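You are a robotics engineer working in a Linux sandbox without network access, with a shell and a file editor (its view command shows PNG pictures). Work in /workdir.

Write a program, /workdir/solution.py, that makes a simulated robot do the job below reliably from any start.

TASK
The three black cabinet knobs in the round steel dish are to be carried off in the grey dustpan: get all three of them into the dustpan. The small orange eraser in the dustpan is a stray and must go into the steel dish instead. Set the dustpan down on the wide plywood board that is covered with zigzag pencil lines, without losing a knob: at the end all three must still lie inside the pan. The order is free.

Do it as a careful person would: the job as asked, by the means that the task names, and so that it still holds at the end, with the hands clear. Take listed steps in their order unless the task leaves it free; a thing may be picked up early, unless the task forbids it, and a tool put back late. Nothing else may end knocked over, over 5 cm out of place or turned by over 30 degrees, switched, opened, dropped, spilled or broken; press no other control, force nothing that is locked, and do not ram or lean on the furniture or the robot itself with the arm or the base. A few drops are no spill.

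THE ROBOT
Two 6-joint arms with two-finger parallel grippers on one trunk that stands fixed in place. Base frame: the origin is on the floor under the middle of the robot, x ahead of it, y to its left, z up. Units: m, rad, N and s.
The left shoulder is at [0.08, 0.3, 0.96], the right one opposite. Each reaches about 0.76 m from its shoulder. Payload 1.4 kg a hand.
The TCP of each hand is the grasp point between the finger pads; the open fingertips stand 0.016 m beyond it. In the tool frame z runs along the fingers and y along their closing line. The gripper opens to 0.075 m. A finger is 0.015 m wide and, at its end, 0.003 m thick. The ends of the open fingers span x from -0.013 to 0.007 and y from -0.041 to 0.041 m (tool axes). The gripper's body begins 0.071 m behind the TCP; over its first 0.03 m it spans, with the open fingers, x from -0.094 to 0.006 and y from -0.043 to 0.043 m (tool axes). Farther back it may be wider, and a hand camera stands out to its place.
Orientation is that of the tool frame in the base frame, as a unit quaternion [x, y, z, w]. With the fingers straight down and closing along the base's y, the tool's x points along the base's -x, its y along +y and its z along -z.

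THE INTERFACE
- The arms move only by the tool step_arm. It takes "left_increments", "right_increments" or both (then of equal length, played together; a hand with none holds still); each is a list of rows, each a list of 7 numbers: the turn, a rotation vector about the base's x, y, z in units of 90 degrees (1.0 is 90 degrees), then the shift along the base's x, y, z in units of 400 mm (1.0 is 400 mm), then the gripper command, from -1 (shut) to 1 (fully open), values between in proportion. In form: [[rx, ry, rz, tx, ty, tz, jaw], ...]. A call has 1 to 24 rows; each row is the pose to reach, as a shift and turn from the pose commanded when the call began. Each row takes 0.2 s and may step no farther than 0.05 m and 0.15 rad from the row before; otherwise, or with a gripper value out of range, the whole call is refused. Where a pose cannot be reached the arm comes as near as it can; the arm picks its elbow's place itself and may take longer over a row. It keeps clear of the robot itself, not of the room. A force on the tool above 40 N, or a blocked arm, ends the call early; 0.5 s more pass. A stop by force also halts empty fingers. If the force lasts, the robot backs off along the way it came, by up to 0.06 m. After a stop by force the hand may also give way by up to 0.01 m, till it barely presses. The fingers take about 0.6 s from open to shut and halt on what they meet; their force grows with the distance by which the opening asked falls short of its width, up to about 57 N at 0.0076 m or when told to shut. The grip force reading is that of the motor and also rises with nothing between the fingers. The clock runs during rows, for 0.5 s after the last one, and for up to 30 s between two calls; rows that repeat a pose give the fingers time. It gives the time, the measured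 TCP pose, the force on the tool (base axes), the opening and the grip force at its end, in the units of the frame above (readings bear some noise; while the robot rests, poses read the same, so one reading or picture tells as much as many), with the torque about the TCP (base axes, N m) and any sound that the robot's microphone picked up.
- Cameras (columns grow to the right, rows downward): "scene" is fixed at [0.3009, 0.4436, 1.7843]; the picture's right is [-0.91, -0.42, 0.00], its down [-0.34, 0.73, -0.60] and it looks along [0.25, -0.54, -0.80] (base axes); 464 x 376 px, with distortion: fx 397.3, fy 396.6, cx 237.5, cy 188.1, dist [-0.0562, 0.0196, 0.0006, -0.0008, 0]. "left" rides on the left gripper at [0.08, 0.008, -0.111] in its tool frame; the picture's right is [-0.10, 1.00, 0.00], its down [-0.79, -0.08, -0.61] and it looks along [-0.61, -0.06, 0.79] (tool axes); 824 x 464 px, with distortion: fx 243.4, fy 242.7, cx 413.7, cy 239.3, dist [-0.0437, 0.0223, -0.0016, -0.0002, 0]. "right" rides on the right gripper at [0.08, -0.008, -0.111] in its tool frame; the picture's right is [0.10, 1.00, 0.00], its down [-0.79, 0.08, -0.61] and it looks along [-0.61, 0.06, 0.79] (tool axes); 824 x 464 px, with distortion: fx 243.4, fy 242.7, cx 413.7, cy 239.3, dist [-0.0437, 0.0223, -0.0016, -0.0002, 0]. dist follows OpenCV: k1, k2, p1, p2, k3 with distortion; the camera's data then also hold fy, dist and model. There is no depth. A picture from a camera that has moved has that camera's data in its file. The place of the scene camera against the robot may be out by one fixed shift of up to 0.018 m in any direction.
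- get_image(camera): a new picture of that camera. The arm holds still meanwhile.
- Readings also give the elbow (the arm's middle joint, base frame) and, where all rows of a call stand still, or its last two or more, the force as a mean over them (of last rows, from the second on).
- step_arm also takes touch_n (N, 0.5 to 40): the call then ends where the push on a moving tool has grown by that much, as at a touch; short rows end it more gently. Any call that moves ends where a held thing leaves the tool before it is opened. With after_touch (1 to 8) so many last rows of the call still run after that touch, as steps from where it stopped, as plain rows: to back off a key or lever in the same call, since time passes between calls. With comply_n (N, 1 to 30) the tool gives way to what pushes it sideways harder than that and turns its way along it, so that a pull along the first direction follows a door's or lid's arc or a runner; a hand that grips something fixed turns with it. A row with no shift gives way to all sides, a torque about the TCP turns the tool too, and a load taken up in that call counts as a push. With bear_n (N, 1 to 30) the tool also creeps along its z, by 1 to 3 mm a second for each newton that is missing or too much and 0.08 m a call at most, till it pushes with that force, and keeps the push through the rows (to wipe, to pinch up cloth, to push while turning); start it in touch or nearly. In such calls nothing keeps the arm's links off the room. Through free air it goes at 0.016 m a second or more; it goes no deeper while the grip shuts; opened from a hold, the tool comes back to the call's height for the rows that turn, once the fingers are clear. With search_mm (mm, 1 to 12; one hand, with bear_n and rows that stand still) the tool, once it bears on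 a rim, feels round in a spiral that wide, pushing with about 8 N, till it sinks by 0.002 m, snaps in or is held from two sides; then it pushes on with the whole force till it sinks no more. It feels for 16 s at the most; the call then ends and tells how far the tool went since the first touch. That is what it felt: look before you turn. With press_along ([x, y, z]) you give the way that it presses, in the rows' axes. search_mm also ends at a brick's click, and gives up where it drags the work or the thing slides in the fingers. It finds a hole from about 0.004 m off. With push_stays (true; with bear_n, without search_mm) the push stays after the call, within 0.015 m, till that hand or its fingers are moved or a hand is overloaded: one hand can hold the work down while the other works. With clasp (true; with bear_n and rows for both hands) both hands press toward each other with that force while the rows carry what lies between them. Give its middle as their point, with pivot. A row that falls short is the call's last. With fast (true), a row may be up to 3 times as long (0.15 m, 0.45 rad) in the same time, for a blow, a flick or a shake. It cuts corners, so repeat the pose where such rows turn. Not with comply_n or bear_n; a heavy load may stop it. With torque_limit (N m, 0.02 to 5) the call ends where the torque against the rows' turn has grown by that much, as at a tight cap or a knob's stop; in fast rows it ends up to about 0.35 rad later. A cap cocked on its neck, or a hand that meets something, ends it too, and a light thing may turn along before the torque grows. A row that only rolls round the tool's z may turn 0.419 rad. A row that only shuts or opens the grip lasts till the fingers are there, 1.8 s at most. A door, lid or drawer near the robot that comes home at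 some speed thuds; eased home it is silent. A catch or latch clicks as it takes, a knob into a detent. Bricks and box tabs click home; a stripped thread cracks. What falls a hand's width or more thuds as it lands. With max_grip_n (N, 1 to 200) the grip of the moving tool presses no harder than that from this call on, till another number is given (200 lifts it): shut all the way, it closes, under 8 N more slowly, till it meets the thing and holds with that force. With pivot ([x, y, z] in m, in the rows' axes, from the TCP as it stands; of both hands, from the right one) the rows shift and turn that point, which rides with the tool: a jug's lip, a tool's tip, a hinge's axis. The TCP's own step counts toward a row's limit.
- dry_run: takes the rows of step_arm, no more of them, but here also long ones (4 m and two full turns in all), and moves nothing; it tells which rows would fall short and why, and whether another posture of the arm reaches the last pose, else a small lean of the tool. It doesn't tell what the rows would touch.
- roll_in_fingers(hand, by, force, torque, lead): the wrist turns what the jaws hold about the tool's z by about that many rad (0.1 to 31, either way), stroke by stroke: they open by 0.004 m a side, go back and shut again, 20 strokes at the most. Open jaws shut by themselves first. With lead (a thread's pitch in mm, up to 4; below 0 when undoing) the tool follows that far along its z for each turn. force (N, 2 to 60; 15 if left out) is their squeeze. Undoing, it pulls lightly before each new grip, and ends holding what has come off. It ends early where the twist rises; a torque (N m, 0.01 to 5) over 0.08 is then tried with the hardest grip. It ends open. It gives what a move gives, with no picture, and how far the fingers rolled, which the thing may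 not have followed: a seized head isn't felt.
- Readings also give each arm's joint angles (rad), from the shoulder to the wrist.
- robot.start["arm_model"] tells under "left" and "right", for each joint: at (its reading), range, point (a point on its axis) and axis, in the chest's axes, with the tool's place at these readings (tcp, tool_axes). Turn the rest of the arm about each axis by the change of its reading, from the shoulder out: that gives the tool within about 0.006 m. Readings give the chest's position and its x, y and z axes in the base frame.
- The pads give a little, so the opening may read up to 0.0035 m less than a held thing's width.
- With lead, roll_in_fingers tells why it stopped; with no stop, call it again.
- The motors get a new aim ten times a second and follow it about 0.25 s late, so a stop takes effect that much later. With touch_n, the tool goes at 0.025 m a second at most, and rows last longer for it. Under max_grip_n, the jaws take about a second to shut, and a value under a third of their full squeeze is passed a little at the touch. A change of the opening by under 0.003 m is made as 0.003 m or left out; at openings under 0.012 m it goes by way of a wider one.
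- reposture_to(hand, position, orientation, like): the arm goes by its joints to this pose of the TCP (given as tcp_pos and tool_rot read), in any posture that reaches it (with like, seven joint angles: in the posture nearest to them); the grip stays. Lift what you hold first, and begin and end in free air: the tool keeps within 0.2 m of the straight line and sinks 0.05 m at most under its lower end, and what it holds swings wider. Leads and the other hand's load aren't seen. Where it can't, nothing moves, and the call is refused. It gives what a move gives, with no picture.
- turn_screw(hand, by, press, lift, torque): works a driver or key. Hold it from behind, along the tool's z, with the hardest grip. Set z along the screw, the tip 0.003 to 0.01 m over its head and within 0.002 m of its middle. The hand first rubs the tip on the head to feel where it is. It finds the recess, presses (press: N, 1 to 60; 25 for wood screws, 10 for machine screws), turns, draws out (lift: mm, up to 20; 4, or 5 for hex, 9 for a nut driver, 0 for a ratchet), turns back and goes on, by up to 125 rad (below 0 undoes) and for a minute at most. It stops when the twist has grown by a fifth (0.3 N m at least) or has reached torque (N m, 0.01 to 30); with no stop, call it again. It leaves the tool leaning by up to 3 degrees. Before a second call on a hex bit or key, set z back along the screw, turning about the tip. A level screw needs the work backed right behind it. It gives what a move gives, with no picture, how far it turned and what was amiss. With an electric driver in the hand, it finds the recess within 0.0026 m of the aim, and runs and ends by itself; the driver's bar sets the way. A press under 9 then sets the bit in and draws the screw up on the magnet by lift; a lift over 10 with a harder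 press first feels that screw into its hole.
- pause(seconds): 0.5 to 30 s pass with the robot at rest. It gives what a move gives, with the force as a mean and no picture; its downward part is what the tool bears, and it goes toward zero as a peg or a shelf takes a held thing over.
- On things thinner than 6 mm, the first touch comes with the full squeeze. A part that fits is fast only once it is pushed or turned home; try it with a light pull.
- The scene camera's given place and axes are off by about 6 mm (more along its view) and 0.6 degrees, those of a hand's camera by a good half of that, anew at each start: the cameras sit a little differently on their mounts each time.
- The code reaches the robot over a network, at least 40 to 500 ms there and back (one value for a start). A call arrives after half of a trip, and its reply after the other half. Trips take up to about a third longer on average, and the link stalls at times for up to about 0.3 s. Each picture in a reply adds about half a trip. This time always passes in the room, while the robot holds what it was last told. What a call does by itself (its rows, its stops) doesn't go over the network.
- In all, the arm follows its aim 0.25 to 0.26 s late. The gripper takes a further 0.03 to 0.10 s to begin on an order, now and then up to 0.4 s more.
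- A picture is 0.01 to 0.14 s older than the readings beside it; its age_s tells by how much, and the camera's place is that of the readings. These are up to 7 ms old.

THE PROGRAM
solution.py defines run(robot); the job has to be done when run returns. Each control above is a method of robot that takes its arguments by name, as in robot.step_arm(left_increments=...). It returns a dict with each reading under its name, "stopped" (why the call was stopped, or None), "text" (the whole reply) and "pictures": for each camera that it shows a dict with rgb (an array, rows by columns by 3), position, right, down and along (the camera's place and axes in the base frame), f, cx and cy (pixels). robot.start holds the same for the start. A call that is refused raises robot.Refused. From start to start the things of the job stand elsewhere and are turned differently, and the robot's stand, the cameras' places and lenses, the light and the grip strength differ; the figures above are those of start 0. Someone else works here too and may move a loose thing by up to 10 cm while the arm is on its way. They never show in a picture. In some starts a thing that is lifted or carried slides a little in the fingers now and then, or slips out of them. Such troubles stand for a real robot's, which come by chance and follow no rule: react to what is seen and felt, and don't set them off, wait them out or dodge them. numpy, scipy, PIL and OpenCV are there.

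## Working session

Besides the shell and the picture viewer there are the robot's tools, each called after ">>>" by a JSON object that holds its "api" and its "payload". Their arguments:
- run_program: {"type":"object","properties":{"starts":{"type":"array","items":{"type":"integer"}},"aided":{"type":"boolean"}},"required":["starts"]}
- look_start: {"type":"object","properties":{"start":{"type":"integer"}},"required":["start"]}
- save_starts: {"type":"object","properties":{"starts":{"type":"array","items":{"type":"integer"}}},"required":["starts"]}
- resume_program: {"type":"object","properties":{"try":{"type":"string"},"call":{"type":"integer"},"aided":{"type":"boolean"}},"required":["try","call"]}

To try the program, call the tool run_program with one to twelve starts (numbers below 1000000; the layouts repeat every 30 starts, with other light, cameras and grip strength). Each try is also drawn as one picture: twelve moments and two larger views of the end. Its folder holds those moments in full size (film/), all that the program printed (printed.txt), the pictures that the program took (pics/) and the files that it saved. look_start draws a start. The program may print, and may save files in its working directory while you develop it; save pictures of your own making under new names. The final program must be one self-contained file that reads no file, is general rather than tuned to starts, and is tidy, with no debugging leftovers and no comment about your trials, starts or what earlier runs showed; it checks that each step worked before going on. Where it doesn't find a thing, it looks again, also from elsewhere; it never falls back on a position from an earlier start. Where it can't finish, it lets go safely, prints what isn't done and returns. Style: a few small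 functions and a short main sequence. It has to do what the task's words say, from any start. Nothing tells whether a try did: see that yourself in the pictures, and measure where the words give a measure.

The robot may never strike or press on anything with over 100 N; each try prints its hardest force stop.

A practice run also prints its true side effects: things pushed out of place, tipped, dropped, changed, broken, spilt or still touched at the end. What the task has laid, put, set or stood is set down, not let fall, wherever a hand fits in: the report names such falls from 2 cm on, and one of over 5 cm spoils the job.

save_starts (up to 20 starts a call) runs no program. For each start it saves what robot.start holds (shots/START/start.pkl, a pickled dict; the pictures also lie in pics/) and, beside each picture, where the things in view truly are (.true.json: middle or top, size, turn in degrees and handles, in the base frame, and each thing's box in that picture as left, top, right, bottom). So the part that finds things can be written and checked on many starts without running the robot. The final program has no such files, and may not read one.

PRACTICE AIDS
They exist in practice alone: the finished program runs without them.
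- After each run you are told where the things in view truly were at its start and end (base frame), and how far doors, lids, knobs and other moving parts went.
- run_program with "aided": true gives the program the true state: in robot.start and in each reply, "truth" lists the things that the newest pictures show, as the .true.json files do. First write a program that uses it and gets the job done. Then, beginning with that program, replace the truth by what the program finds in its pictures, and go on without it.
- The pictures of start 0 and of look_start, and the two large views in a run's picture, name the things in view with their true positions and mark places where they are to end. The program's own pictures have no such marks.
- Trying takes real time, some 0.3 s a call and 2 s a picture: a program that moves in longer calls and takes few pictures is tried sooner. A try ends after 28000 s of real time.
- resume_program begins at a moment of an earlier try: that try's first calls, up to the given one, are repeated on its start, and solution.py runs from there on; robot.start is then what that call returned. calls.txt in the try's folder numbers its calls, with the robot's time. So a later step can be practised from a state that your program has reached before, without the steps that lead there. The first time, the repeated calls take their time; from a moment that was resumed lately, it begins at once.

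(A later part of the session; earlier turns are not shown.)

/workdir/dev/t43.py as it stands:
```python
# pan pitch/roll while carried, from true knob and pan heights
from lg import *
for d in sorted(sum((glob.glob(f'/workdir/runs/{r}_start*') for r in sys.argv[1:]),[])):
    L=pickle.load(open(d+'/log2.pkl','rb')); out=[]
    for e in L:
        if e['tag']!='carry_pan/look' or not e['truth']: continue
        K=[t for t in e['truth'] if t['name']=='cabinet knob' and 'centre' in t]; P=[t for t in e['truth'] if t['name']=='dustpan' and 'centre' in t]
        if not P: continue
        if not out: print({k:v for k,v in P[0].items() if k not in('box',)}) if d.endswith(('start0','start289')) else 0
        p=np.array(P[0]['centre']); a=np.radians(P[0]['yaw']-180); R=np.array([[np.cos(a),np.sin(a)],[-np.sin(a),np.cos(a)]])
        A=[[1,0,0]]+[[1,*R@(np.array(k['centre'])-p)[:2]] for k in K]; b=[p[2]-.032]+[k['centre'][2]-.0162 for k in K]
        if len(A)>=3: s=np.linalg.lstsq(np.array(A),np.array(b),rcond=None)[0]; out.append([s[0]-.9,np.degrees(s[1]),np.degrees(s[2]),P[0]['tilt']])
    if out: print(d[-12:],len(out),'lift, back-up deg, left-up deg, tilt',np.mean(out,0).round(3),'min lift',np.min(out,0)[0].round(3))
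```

>>> {"api": "resume_program", "payload": {"try": "030_start289", "call": 166, "aided": true}}

```text
start 289: the program ran to its end; ended at 285 s after 58 calls; force stops 0; side effects: none; picture: runs/032_start289/film.png
truly, at the start (base frame, m): cabinet knob middle [0.54, 0.315, 0.926], turned 0.0 degrees; dustpan middle [0.598, 0.08, 0.932], turned -180.0 degrees; cabinet knob middle [0.54, 0.265, 0.926], turned 0.0 degrees; eraser middle [0.6, 0.15, 0.909], turned 0.0 degrees; steel parts dish middle [0.565, 0.29, 0.921], turned 0.0 degrees; cabinet knob middle [0.59, 0.29, 0.926], turned 0.0 degrees; dustpan top [0.56, 0.08, 0.905], turned -180.0 degrees; penciled shelf panel middle [0.575, -0.259, 0.909], turned -82.0 degrees; cleat middle [0.819, 0.253, 0.927], turned -95.0 degrees; first cleat screw middle [0.825, 0.323, 0.945], slid to 0.0 (shut 0.0, open 0.024); second cleat screw middle [0.812, 0.184, 0.945], slid to 0.0 (shut 0.0, open 0.024); shelf end middle [0.844, 0.26, 0.909], turned -84.0 degrees
truly, at the end (base frame, m): cabinet knob middle [0.559, -0.31, 0.934], turned -5.0 degrees; dustpan middle [0.595, -0.272, 0.95], turned 162.0 degrees; cabinet knob middle [0.505, -0.294, 0.935], turned -94.0 degrees; eraser middle [0.555, 0.292, 0.92], turned -1.0 degrees; steel parts dish middle [0.565, 0.29, 0.921], turned 0.0 degrees; cabinet knob middle [0.605, -0.264, 0.934], turned -69.0 degrees; dustpan top [0.559, -0.26, 0.923], turned 162.0 degrees; penciled shelf panel middle [0.575, -0.259, 0.909], turned -82.0 degrees; second nail middle [0.798, -0.084, 0.958], slid to 0.0 (shut 0.0, open 0.026); trim strip middle [0.795, -0.024, 0.941], turned -87.0 degrees; first nail middle [0.792, 0.036, 0.958], slid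 to 0.0 (shut 0.0, open 0.026); pine batten middle [0.807, -0.02, 0.919], turned -94.0 degrees
truly, parts that move: first cleat screw slides from 0 (shut) to 24 (open) mm: 0 at the start, 0 to 0 on the way, 0 at the end; second cleat screw slides from 0 (shut) to 24 (open) mm: 0 at the start, 0 to 0 on the way, 0 at the end; second nail slides from 0 (shut) to 26 (open) mm: 0 at the start, 0 to 0 on the way, 0 at the end; vise handle turns from 0 (shut) to 360 (open) degrees: -0 at the start, -0 to -0 on the way, -0 at the end; first nail slides from 0 (shut) to 26 (open) mm: 0 at the start, 0 to 0 on the way, 0 at the end
calls 56 real 77s lost 0 picks 0 backs 0 searches 4 far 0
```

```bash
cd /workdir && grep -n "GRIP\|FIND\|TRUE\|LOWERED\|grip" runs/032_start289/trace.txt | cut -c1-200 | tail -22; cd dev; python3 t43.py 032 | tail -1
```

```text
1:      TRUE knob [577, 34, 916] y14 t0; knob [519, 28, 917] y-67 t107; knob [605, 92, 916] y-51 t0; pan [598, 82, 932] y-180 t0; eraser [555, 292, 920] y-1 t0; dish [565, 290, 921] y0 t0; board [575,
10:      FIND knob  -> [614, 96, 903] y0 t0 0.79; [587, 38, 903] y0 t0 0.77; [530, 31, 903] y173 t107 0.73;
11:      FIND eraser  -> [551, 293, 914] y0 t0 0.98;
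24:      LOWERED [0, 0, -1]
25:20 245s r take_pan/grip d [0, 0, 0] at [580, -37, 927] [0, 43] F [0, 1, 1] Tx -0.08 w 0.0027 q4 1.02  
31:      TRUE knob [578, 37, 951] y14 t2; knob [520, 26, 953] y-34 t106; knob [606, 94, 951] y-51 t2; pan [600, 84, 967] y-180 t2
34:      TRUE knob [572, -20, 962] y10 t2; knob [502, -44, 963] y43 t106; knob [604, 36, 963] y-54 t2; pan [596, 26, 979] y176 t2
37:      TRUE knob [571, -81, 960] y8 t2; knob [498, -104, 962] y40 t106; knob [606, -27, 961] y-57 t2; pan [599, -37, 977] y174 t2
40:      TRUE knob [567, -137, 959] y4 t2; knob [496, -154, 960] y37 t105; knob [605, -85, 960] y-60 t2; pan [597, -94, 975] y170 t2
43:      TRUE knob [565, -194, 961] y1 t3; knob [493, -207, 962] y34 t105; knob [606, -144, 961] y-63 t3; pan [597, -153, 977] y167 t3
46:      TRUE knob [562, -251, 960] y-1 t3; knob [490, -260, 961] y31 t105; knob [604, -203, 960] y-66 t3; pan [596, -211, 976] y165 t3
49:      TRUE knob [559, -307, 959] y-4 t2; knob [486, -312, 960] y28 t106; knob [604, -261, 960] y-69 t2; pan [594, -269, 976] y162 t2
61:      LOWERED [1, 1, -3]
62:      TRUE knob [559, -310, 934] y-5 t0; knob [505, -294, 935] y-94 t107; knob [605, -264, 934] y-69 t0; pan [595, -272, 950] y162 t0
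63:50 278s r carry_pan/release/grip d [0, 0, 0] at [546, -377, 946] [-17, 44] F [-3, 0, 2] Tx -0.06 w 0.0337 q4 1.68  
70:      FIND knob  -> [503, -293, 921] y165 t107 0.75; [602, -263, 921] y0 t0 0.75; [557, -308, 921] y0 t0 0.69;
032_start289 7 lift, back-up deg, left-up deg, tilt [ 0.043 -1.691  1.454  2.286] min lift 0.035
```

```bash
cd /workdir && cp dev/final.py dev/final_v12.py && cp dev/final.py solution.py && awk 'length>120' solution.py | wc -l; grep -c "truth\|open(\|pickle" solution.py
```

```text
0
0
```

>>> {"api": "run_program", "payload": {"starts": [290,291,292,293,294,295,296,297,298,299]}}

```text
start 290: the program ran to its end; ended at 172 s after 172 calls; force stops 0; side effects: none; picture: runs/033_start290/film.png
truly, at the start (base frame, m): cabinet knob middle [0.54, 0.265, 0.926], turned 0.0 degrees; dustpan middle [0.598, 0.03, 0.932], turned -180.0 degrees; cabinet knob middle [0.54, 0.215, 0.926], turned 0.0 degrees; eraser middle [0.6, 0.1, 0.909], turned 0.0 degrees; steel parts dish middle [0.565, 0.24, 0.921], turned 0.0 degrees; cabinet knob middle [0.59, 0.24, 0.926], turned 0.0 degrees; dustpan top [0.56, 0.03, 0.905], turned -180.0 degrees; penciled shelf panel middle [0.591, -0.326, 0.909], turned 74.0 degrees; second nail middle [0.798, -0.134, 0.958], slid to 0.0 (shut 0.0, open 0.026)
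truly, at the end (base frame, m): cabinet knob middle [0.543, -0.375, 0.934], turned -13.0 degrees; dustpan middle [0.61, -0.341, 0.95], turned 163.0 degrees; cabinet knob middle [0.59, -0.357, 0.934], turned -89.0 degrees; eraser middle [0.568, 0.24, 0.92], turned -5.0 degrees; steel parts dish middle [0.565, 0.24, 0.921], turned 0.0 degrees; cabinet knob middle [0.571, -0.311, 0.934], turned -39.0 degrees; dustpan top [0.574, -0.329, 0.923], turned 163.0 degrees; penciled shelf panel middle [0.591, -0.326, 0.909], turned 74.0 degrees; vise jaw middle [0.526, 0.75, 0.961], slid to 0.05 (shut 0.0, open 0.08)
truly, parts that move: second nail slides from 0 (shut) to 26 (open) mm: 0 at the start, 0 to 0 on the way, 0 at the end; second cleat screw slides from 0 (shut) to 24 (open) mm: 0 at the start, 0 to 0 on the way, 0 at the end; first cleat screw slides from 0 (shut) to 24 (open) mm: 0 at the start, 0 to 0 on the way, 0 at the end; first nail slides from 0 (shut) to 26 (open) mm: 0 at the start, 0 to 0 on the way, 0 at the end; cordless drill chuck turns from 0 (shut) to 360 (open) degrees: 0 at the start, 0 to 0 on the way, 0 at the end; cordless drill trigger slides from 0 (shut) to 8 (open) mm: -0 at the start, -0 to -0 on the way, -0 at the end; vise handle turns from 0 (shut) to 360 (open) degrees: -0 at the start, -0 to -0 on the way, -0 at the end; vise jaw slides from 0 (shut) to 80 (open) mm: 50 at the start, 50 to 50 on the way, 50 at the end

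start 291: the program ran to its end; ended at 200 s after 177 calls; force stops 0; side effects: none; picture: runs/033_start291/film.png
truly, at the start (base frame, m): cabinet knob middle [0.59, 0.315, 0.926], turned 0.0 degrees; dustpan middle [0.648, 0.08, 0.932], turned -180.0 degrees; cabinet knob middle [0.59, 0.265, 0.926], turned 0.0 degrees; eraser middle [0.65, 0.15, 0.909], turned 0.0 degrees; steel parts dish middle [0.615, 0.29, 0.921], turned 0.0 degrees; cabinet knob middle [0.64, 0.29, 0.926], turned 0.0 degrees; dustpan top [0.61, 0.08, 0.905], turned -180.0 degrees; penciled shelf panel middle [0.669, -0.257, 0.909], turned -94.0 degrees
truly, at the end (base frame, m): cabinet knob middle [0.61, -0.286, 0.934], turned -12.0 degrees; dustpan middle [0.691, -0.269, 0.95], turned 163.0 degrees; cabinet knob middle [0.652, -0.246, 0.934], turned -61.0 degrees; eraser middle [0.619, 0.292, 0.92], turned -1.0 degrees; steel parts dish middle [0.615, 0.29, 0.921], turned 0.0 degrees; cabinet knob middle [0.633, -0.199, 0.935], turned -35.0 degrees; dustpan top [0.655, -0.257, 0.923], turned 163.0 degrees; penciled shelf panel middle [0.669, -0.257, 0.909], turned -94.0 degrees
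truly, parts that move: cordless drill chuck turns from 0 (shut) to 360 (open) degrees: 0 at the start, 0 to 0 on the way, 0 at the end; first cleat screw slides from 0 (shut) to 24 (open) mm: 0 at the start, 0 to 0 on the way, 0 at the end; second cleat screw slides from 0 (shut) to 24 (open) mm: 0 at the start, 0 to 0 on the way, 0 at the end; first nail slides from 0 (shut) to 26 (open) mm: 0 at the start, 0 to 0 on the way, 0 at the end; second nail slides from 0 (shut) to 26 (open) mm: 0 at the start, 0 to 0 on the way, 0 at the end; cordless drill trigger slides from 0 (shut) to 8 (open) mm: -0 at the start, -0 to -0 on the way, -0 at the end

start 292: the program ran to its end; ended at 189 s after 179 calls; force stops 0; side effects: none; picture: runs/033_start292/film.png
truly, at the start (base frame, m): cabinet knob middle [0.54, 0.265, 0.926], turned 0.0 degrees; dustpan middle [0.598, 0.03, 0.932], turned -180.0 degrees; cabinet knob middle [0.54, 0.215, 0.926], turned 0.0 degrees; eraser middle [0.6, 0.1, 0.909], turned 0.0 degrees; steel parts dish middle [0.565, 0.24, 0.921], turned 0.0 degrees; cabinet knob middle [0.59, 0.24, 0.926], turned 0.0 degrees; dustpan top [0.56, 0.03, 0.905], turned -180.0 degrees; penciled shelf panel middle [0.635, -0.395, 0.909], turned -19.0 degrees; second nail middle [0.798, -0.134, 0.958], slid to 0.0 (shut 0.0, open 0.026)
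truly, at the end (base frame, m): cabinet knob middle [0.639, -0.39, 0.934], turned -44.0 degrees; dustpan middle [0.656, -0.408, 0.95], turned 162.0 degrees; cabinet knob middle [0.612, -0.435, 0.934], turned -92.0 degrees; eraser middle [0.566, 0.241, 0.92], turned -6.0 degrees; steel parts dish middle [0.565, 0.24, 0.921], turned 0.0 degrees; cabinet knob middle [0.562, -0.46, 0.935], turned -48.0 degrees; dustpan top [0.62, -0.397, 0.923], turned 162.0 degrees; penciled shelf panel middle [0.635, -0.395, 0.909], turned -19.0 degrees; vise jaw middle [0.526, 0.75, 0.961], slid to 0.05 (shut 0.0, open 0.08); first cleat screw middle [0.825, 0.273, 0.945], slid to 0.0 (shut 0.0, open 0.024)
truly, parts that move: second nail slides from 0 (shut) to 26 (open) mm: 0 at the start, 0 to 0 on the way, 0 at the end; second cleat screw slides from 0 (shut) to 24 (open) mm: 0 at the start, 0 to 0 on the way, 0 at the end; first cleat screw slides from 0 (shut) to 24 (open) mm: 0 at the start, 0 to 0 on the way, 0 at the end; first nail slides from 0 (shut) to 26 (open) mm: 0 at the start, 0 to 0 on the way, 0 at the end; cordless drill chuck turns from 0 (shut) to 360 (open) degrees: 0 at the start, 0 to 0 on the way, 0 at the end; vise jaw slides from 0 (shut) to 80 (open) mm: 50 at the start, 50 to 50 on the way, 50 at the end; top drawer slides from 0 (shut) to 315 (open) mm: 0 at the start, 0 to 0 on the way, 0 at the end

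start 293: the program ran to its end; ended at 211 s after 173 calls; force stops 0; side effects: none; picture: runs/033_start293/film.png
truly, at the start (base frame, m): cabinet knob middle [0.54, 0.265, 0.926], turned 0.0 degrees; dustpan middle [0.598, 0.03, 0.932], turned -180.0 degrees; cabinet knob middle [0.54, 0.215, 0.926], turned 0.0 degrees; eraser middle [0.6, 0.1, 0.909], turned 0.0 degrees; steel parts dish middle [0.565, 0.24, 0.921], turned 0.0 degrees; cabinet knob middle [0.59, 0.24, 0.926], turned 0.0 degrees; dustpan top [0.56, 0.03, 0.905], turned -180.0 degrees; penciled shelf panel middle [0.657, -0.358, 0.909], turned -13.0 degrees; second nail middle [0.798, -0.134, 0.958], slid to 0.0 (shut 0.0, open 0.026)
truly, at the end (base frame, m): cabinet knob middle [0.659, -0.346, 0.934], turned 3.0 degrees; dustpan middle [0.674, -0.372, 0.95], turned 162.0 degrees; cabinet knob middle [0.625, -0.39, 0.934], turned -83.0 degrees; eraser middle [0.571, 0.237, 0.92], turned -6.0 degrees; steel parts dish middle [0.565, 0.24, 0.921], turned 0.0 degrees; cabinet knob middle [0.576, -0.418, 0.935], turned -47.0 degrees; dustpan top [0.638, -0.36, 0.923], turned 162.0 degrees; penciled shelf panel middle [0.657, -0.358, 0.909], turned -13.0 degrees; vise handle middle [0.417, 0.75, 0.946], turned to -0.0 degrees (shut 0.0, open 360.0); vise jaw middle [0.526, 0.75, 0.961], slid to 0.05 (shut 0.0, open 0.08)
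truly, parts that move: second nail slides from 0 (shut) to 26 (open) mm: 0 at the start, 0 to 0 on the way, 0 at the end; second cleat screw slides from 0 (shut) to 24 (open) mm: 0 at the start, 0 to 0 on the way, 0 at the end; first cleat screw slides from 0 (shut) to 24 (open) mm: 0 at the start, 0 to 0 on the way, 0 at the end; first nail slides from 0 (shut) to 26 (open) mm: 0 at the start, 0 to 0 on the way, 0 at the end; cordless drill chuck turns from 0 (shut) to 360 (open) degrees: 0 at the start, 0 to 0 on the way, 0 at the end; cordless drill trigger slides from 0 (shut) to 8 (open) mm: -0 at the start, -0 to -0 on the way, -0 at the end; cordless drill direction switch slides from -4 (shut) to 4 (open) mm: 4 at the start, 4 to 4 on the way, 4 at the end; vise handle turns from 0 (shut) to 360 (open) degrees: -0 at the start, -0 to -0 on the way, -0 at the end

start 294: the program ran to its end; ended at 207 s after 172 calls; force stops 0; side effects: none; picture: runs/033_start294/film.png
truly, at the start (base frame, m): cabinet knob middle [0.59, 0.315, 0.926], turned 0.0 degrees; dustpan middle [0.648, 0.08, 0.932], turned -180.0 degrees; cabinet knob middle [0.59, 0.265, 0.926], turned 0.0 degrees; eraser middle [0.65, 0.15, 0.909], turned 0.0 degrees; steel parts dish middle [0.615, 0.29, 0.921], turned 0.0 degrees; cabinet knob middle [0.64, 0.29, 0.926], turned 0.0 degrees; dustpan top [0.61, 0.08, 0.905], turned -180.0 degrees; penciled shelf panel middle [0.634, -0.328, 0.909], turned 75.0 degrees
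truly, at the end (base frame, m): cabinet knob middle [0.572, -0.37, 0.934], turned -13.0 degrees; dustpan middle [0.655, -0.345, 0.95], turned 162.0 degrees; cabinet knob middle [0.616, -0.331, 0.934], turned -62.0 degrees; eraser middle [0.619, 0.29, 0.92], turned -1.0 degrees; steel parts dish middle [0.615, 0.29, 0.921], turned 0.0 degrees; cabinet knob middle [0.602, -0.285, 0.934], turned -36.0 degrees; dustpan top [0.618, -0.333, 0.923], turned 162.0 degrees; penciled shelf panel middle [0.634, -0.328, 0.909], turned 75.0 degrees
truly, parts that move: second cleat screw slides from 0 (shut) to 24 (open) mm: 0 at the start, 0 to 0 on the way, 0 at the end; cordless drill chuck turns from 0 (shut) to 360 (open) degrees: 0 at the start, 0 to 0 on the way, 0 at the end; first cleat screw slides from 0 (shut) to 24 (open) mm: 0 at the start, 0 to 0 on the way, 0 at the end; first nail slides from 0 (shut) to 26 (open) mm: 0 at the start, 0 to 0 on the way, 0 at the end; second nail slides from 0 (shut) to 26 (open) mm: 0 at the start, 0 to 0 on the way, 0 at the end

start 295: the program ran to its end; ended at 166 s after 163 calls; force stops 0; side effects: none; picture: runs/033_start295/film.png
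truly, at the start (base frame, m): cabinet knob middle [0.54, 0.215, 0.926], turned 0.0 degrees; dustpan middle [0.598, -0.02, 0.932], turned -180.0 degrees; cabinet knob middle [0.54, 0.165, 0.926], turned 0.0 degrees; eraser middle [0.6, 0.05, 0.909], turned 0.0 degrees; steel parts dish middle [0.565, 0.19, 0.921], turned 0.0 degrees; cabinet knob middle [0.59, 0.19, 0.926], turned 0.0 degrees; dustpan top [0.56, -0.02, 0.905], turned -180.0 degrees; penciled shelf panel middle [0.567, -0.372, 0.909], turned -89.0 degrees; vise handle middle [0.417, 0.7, 0.946], turned to -0.0 degrees (shut 0.0, open 360.0); second nail middle [0.798, -0.184, 0.958], slid to 0.0 (shut 0.0, open 0.026); vise jaw middle [0.526, 0.7, 0.961], slid to 0.05 (shut 0.0, open 0.08); first cleat screw middle [0.825, 0.223, 0.945], slid to 0.0 (shut 0.0, open 0.024); trim strip middle [0.795, -0.124, 0.941], turned -87.0 degrees; cleat middle [0.819, 0.153, 0.927], turned -95.0 degrees
truly, at the end (base frame, m): cabinet knob middle [0.543, -0.36, 0.934], turned -7.0 degrees; dustpan middle [0.584, -0.384, 0.95], turned 162.0 degrees; cabinet knob middle [0.502, -0.394, 0.935], turned -82.0 degrees; eraser middle [0.569, 0.19, 0.92], turned -12.0 degrees; steel parts dish middle [0.565, 0.19, 0.921], turned 0.0 degrees; cabinet knob middle [0.528, -0.314, 0.935], turned -36.0 degrees; dustpan top [0.548, -0.373, 0.923], turned 162.0 degrees; penciled shelf panel middle [0.567, -0.372, 0.909], turned -89.0 degrees; vise handle middle [0.417, 0.7, 0.946], turned to -0.0 degrees (shut 0.0, open 360.0); vise jaw middle [0.526, 0.7, 0.961], slid to 0.05 (shut 0.0, open 0.08); cordless drill chuck middle [0.848, 0.46, 1.102], turned to 0.0 degrees (shut 0.0, open 360.0)
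truly, parts that move: vise handle turns from 0 (shut) to 360 (open) degrees: -0 at the start, -0 to -0 on the way, -0 at the end; second nail slides from 0 (shut) to 26 (open) mm: 0 at the start, 0 to 0 on the way, 0 at the end; vise jaw slides from 0 (shut) to 80 (open) mm: 50 at the start, 50 to 50 on the way, 50 at the end; first cleat screw slides from 0 (shut) to 24 (open) mm: 0 at the start, 0 to 0 on the way, 0 at the end; second cleat screw slides from 0 (shut) to 24 (open) mm: 0 at the start, 0 to 0 on the way, 0 at the end; first nail slides from 0 (shut) to 26 (open) mm: 0 at the start, 0 to 0 on the way, 0 at the end; cordless drill chuck turns from 0 (shut) to 360 (open) degrees: 0 at the start, 0 to 0 on the way, 0 at the end; cordless drill trigger slides from 0 (shut) to 8 (open) mm: -0 at the start, -0 to -0 on the way, -0 at the end

start 296: the program ran to its end; ended at 188 s after 176 calls; force stops 0; side effects: none; picture: runs/033_start296/film.png
truly, at the start (base frame, m): cabinet knob middle [0.54, 0.265, 0.926], turned 0.0 degrees; dustpan middle [0.598, 0.03, 0.932], turned -180.0 degrees; cabinet knob middle [0.54, 0.215, 0.926], turned 0.0 degrees; eraser middle [0.6, 0.1, 0.909], turned 0.0 degrees; steel parts dish middle [0.565, 0.24, 0.921], turned 0.0 degrees; cabinet knob middle [0.59, 0.24, 0.926], turned 0.0 degrees; dustpan top [0.56, 0.03, 0.905], turned -180.0 degrees; penciled shelf panel middle [0.57, -0.277, 0.909], turned 80.0 degrees; second nail middle [0.798, -0.134, 0.958], slid to 0.0 (shut 0.0, open 0.026)
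truly, at the end (base frame, m): cabinet knob middle [0.54, -0.313, 0.934], turned -12.0 degrees; dustpan middle [0.593, -0.291, 0.95], turned 161.0 degrees; cabinet knob middle [0.604, -0.275, 0.934], turned -77.0 degrees; eraser middle [0.569, 0.237, 0.92], turned -7.0 degrees; steel parts dish middle [0.565, 0.24, 0.921], turned 0.0 degrees; cabinet knob middle [0.557, -0.258, 0.934], turned -28.0 degrees; dustpan top [0.557, -0.279, 0.923], turned 161.0 degrees; penciled shelf panel middle [0.57, -0.277, 0.909], turned 80.0 degrees; trim strip middle [0.795, -0.074, 0.941], turned -87.0 degrees; vise jaw middle [0.526, 0.75, 0.961], slid to 0.05 (shut 0.0, open 0.08); pine batten middle [0.807, -0.07, 0.919], turned -94.0 degrees; first cleat screw middle [0.825, 0.273, 0.945], slid to 0.0 (shut 0.0, open 0.024)
truly, parts that move: second nail slides from 0 (shut) to 26 (open) mm: 0 at the start, 0 to 0 on the way, 0 at the end; second cleat screw slides from 0 (shut) to 24 (open) mm: 0 at the start, 0 to 0 on the way, 0 at the end; first cleat screw slides from 0 (shut) to 24 (open) mm: 0 at the start, 0 to 0 on the way, 0 at the end; first nail slides from 0 (shut) to 26 (open) mm: 0 at the start, 0 to 0 on the way, 0 at the end; cordless drill chuck turns from 0 (shut) to 360 (open) degrees: 0 at the start, 0 to 0 on the way, 0 at the end; cordless drill trigger slides from 0 (shut) to 8 (open) mm: -0 at the start, -0 to -0 on the way, -0 at the end; vise jaw slides from 0 (shut) to 80 (open) mm: 50 at the start, 50 to 50 on the way, 50 at the end

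start 297: the program ran to its end; ended at 227 s after 210 calls; force stops 0; side effects: none; picture: runs/033_start297/film.png
truly, at the start (base frame, m): cabinet knob middle [0.54, 0.265, 0.926], turned 0.0 degrees; dustpan middle [0.598, 0.03, 0.932], turned -180.0 degrees; cabinet knob middle [0.54, 0.215, 0.926], turned 0.0 degrees; eraser middle [0.6, 0.1, 0.909], turned 0.0 degrees; steel parts dish middle [0.565, 0.24, 0.921], turned 0.0 degrees; cabinet knob middle [0.59, 0.24, 0.926], turned 0.0 degrees; dustpan top [0.56, 0.03, 0.905], turned -180.0 degrees; penciled shelf panel middle [0.634, -0.341, 0.909], turned 15.0 degrees; second nail middle [0.798, -0.134, 0.958], slid to 0.0 (shut 0.0, open 0.026)
truly, at the end (base frame, m): cabinet knob middle [0.571, -0.39, 0.934], turned -28.0 degrees; dustpan middle [0.655, -0.352, 0.95], turned 162.0 degrees; cabinet knob middle [0.623, -0.384, 0.934], turned -90.0 degrees; eraser middle [0.57, 0.237, 0.92], turned -6.0 degrees; steel parts dish middle [0.565, 0.24, 0.921], turned 0.0 degrees; cabinet knob middle [0.66, -0.345, 0.934], turned -38.0 degrees; dustpan top [0.619, -0.34, 0.923], turned 162.0 degrees; penciled shelf panel middle [0.634, -0.341, 0.909], turned 15.0 degrees; vise handle middle [0.417, 0.75, 0.946], turned to -0.0 degrees (shut 0.0, open 360.0); vise jaw middle [0.526, 0.75, 0.961], slid to 0.05 (shut 0.0, open 0.08); first cleat screw middle [0.825, 0.273, 0.945], slid to 0.0 (shut 0.0, open 0.024); second nail middle [0.798, -0.134, 0.958], slid to 0.0 (shut 0.0, open 0.026)
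truly, parts that move: second nail slides from 0 (shut) to 26 (open) mm: 0 at the start, 0 to 0 on the way, 0 at the end; second cleat screw slides from 0 (shut) to 24 (open) mm: 0 at the start, 0 to 0 on the way, 0 at the end; first cleat screw slides from 0 (shut) to 24 (open) mm: 0 at the start, 0 to 0 on the way, 0 at the end; first nail slides from 0 (shut) to 26 (open) mm: 0 at the start, 0 to 0 on the way, 0 at the end; cordless drill chuck turns from 0 (shut) to 360 (open) degrees: 0 at the start, 0 to 0 on the way, 0 at the end; vise handle turns from 0 (shut) to 360 (open) degrees: -0 at the start, -0 to -0 on the way, -0 at the end; vise jaw slides from 0 (shut) to 80 (open) mm: 50 at the start, 50 to 50 on the way, 50 at the end
The knob slipped out of the fingers.
The knob slipped out of the fingers.

start 298: the program ran to its end; ended at 196 s after 186 calls; force stops 0; side effects: none; picture: runs/033_start298/film.png
truly, at the start (base frame, m): cabinet knob middle [0.54, 0.265, 0.926], turned 0.0 degrees; dustpan middle [0.598, 0.03, 0.932], turned -180.0 degrees; cabinet knob middle [0.54, 0.215, 0.926], turned 0.0 degrees; eraser middle [0.6, 0.1, 0.909], turned 0.0 degrees; steel parts dish middle [0.565, 0.24, 0.921], turned 0.0 degrees; cabinet knob middle [0.59, 0.24, 0.926], turned 0.0 degrees; dustpan top [0.56, 0.03, 0.905], turned -180.0 degrees; penciled shelf panel middle [0.654, -0.349, 0.909], turned 168.0 degrees; second nail middle [0.798, -0.134, 0.958], slid to 0.0 (shut 0.0, open 0.026)
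truly, at the end (base frame, m): cabinet knob middle [0.663, -0.347, 0.934], turned 3.0 degrees; dustpan middle [0.678, -0.364, 0.95], turned 162.0 degrees; cabinet knob middle [0.618, -0.403, 0.934], turned -93.0 degrees; eraser middle [0.565, 0.237, 0.92], turned -6.0 degrees; steel parts dish middle [0.565, 0.24, 0.921], turned 0.0 degrees; cabinet knob middle [0.61, -0.353, 0.934], turned -42.0 degrees; dustpan top [0.642, -0.352, 0.923], turned 162.0 degrees; penciled shelf panel middle [0.654, -0.349, 0.909], turned 168.0 degrees; vise jaw middle [0.526, 0.75, 0.961], slid to 0.05 (shut 0.0, open 0.08)
truly, parts that move: second nail slides from 0 (shut) to 26 (open) mm: 0 at the start, 0 to 0 on the way, 0 at the end; second cleat screw slides from 0 (shut) to 24 (open) mm: 0 at the start, 0 to 0 on the way, 0 at the end; first cleat screw slides from 0 (shut) to 24 (open) mm: 0 at the start, 0 to 0 on the way, 0 at the end; first nail slides from 0 (shut) to 26 (open) mm: 0 at the start, 0 to 0 on the way, 0 at the end; cordless drill chuck turns from 0 (shut) to 360 (open) degrees: 0 at the start, 0 to 0 on the way, 0 at the end; cordless drill trigger slides from 0 (shut) to 8 (open) mm: -0 at the start, -0 to -0 on the way, -0 at the end; cordless drill direction switch slides from -4 (shut) to 4 (open) mm: 4 at the start, 4 to 4 on the way, 4 at the end; vise jaw slides from 0 (shut) to 80 (open) mm: 50 at the start, 50 to 50 on the way, 50 at the end

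start 299: the program ran to its end; ended at 168 s after 168 calls; force stops 0; side effects: none; picture: runs/033_start299/film.png
truly, at the start (base frame, m): cabinet knob middle [0.54, 0.215, 0.926], turned 0.0 degrees; dustpan middle [0.598, -0.02, 0.932], turned -180.0 degrees; cabinet knob middle [0.54, 0.165, 0.926], turned 0.0 degrees; eraser middle [0.6, 0.05, 0.909], turned 0.0 degrees; steel parts dish middle [0.565, 0.19, 0.921], turned 0.0 degrees; cabinet knob middle [0.59, 0.19, 0.926], turned 0.0 degrees; dustpan top [0.56, -0.02, 0.905], turned -180.0 degrees; penciled shelf panel middle [0.637, -0.309, 0.909], turned -89.0 degrees; vise handle middle [0.417, 0.7, 0.946], turned to -0.0 degrees (shut 0.0, open 360.0); second nail middle [0.798, -0.184, 0.958], slid to 0.0 (shut 0.0, open 0.026); vise jaw middle [0.526, 0.7, 0.961], slid to 0.05 (shut 0.0, open 0.08); trim strip middle [0.795, -0.124, 0.941], turned -87.0 degrees; first cleat screw middle [0.825, 0.223, 0.945], slid to 0.0 (shut 0.0, open 0.024); pine batten middle [0.807, -0.12, 0.919], turned -94.0 degrees
truly, at the end (base frame, m): cabinet knob middle [0.577, -0.33, 0.934], turned -11.0 degrees; dustpan middle [0.656, -0.321, 0.95], turned 162.0 degrees; cabinet knob middle [0.615, -0.29, 0.934], turned -77.0 degrees; eraser middle [0.57, 0.186, 0.92], turned -11.0 degrees; steel parts dish middle [0.565, 0.19, 0.921], turned 0.0 degrees; cabinet knob middle [0.604, -0.244, 0.934], turned -36.0 degrees; dustpan top [0.62, -0.309, 0.923], turned 162.0 degrees; penciled shelf panel middle [0.637, -0.309, 0.909], turned -89.0 degrees; vise handle middle [0.417, 0.7, 0.946], turned to -0.0 degrees (shut 0.0, open 360.0); vise jaw middle [0.526, 0.7, 0.961], slid to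 0.05 (shut 0.0, open 0.08); cordless drill chuck middle [0.848, 0.46, 1.102], turned to 0.0 degrees (shut 0.0, open 360.0); trim strip middle [0.795, -0.124, 0.941], turned -87.0 degrees
truly, parts that move: vise handle turns from 0 (shut) to 360 (open) degrees: -0 at the start, -0 to -0 on the way, -0 at the end; second nail slides from 0 (shut) to 26 (open) mm: 0 at the start, 0 to 0 on the way, 0 at the end; vise jaw slides from 0 (shut) to 80 (open) mm: 50 at the start, 50 to 50 on the way, 50 at the end; first cleat screw slides from 0 (shut) to 24 (open) mm: 0 at the start, 0 to 0 on the way, 0 at the end; second cleat screw slides from 0 (shut) to 24 (open) mm: 0 at the start, 0 to 0 on the way, 0 at the end; first nail slides from 0 (shut) to 26 (open) mm: 0 at the start, 0 to 0 on the way, 0 at the end; cordless drill chuck turns from 0 (shut) to 360 (open) degrees: 0 at the start, 0 to 0 on the way, 0 at the end; cordless drill trigger slides from 0 (shut) to 8 (open) mm: -0 at the start, -0 to -0 on the way, -0 at the end
```

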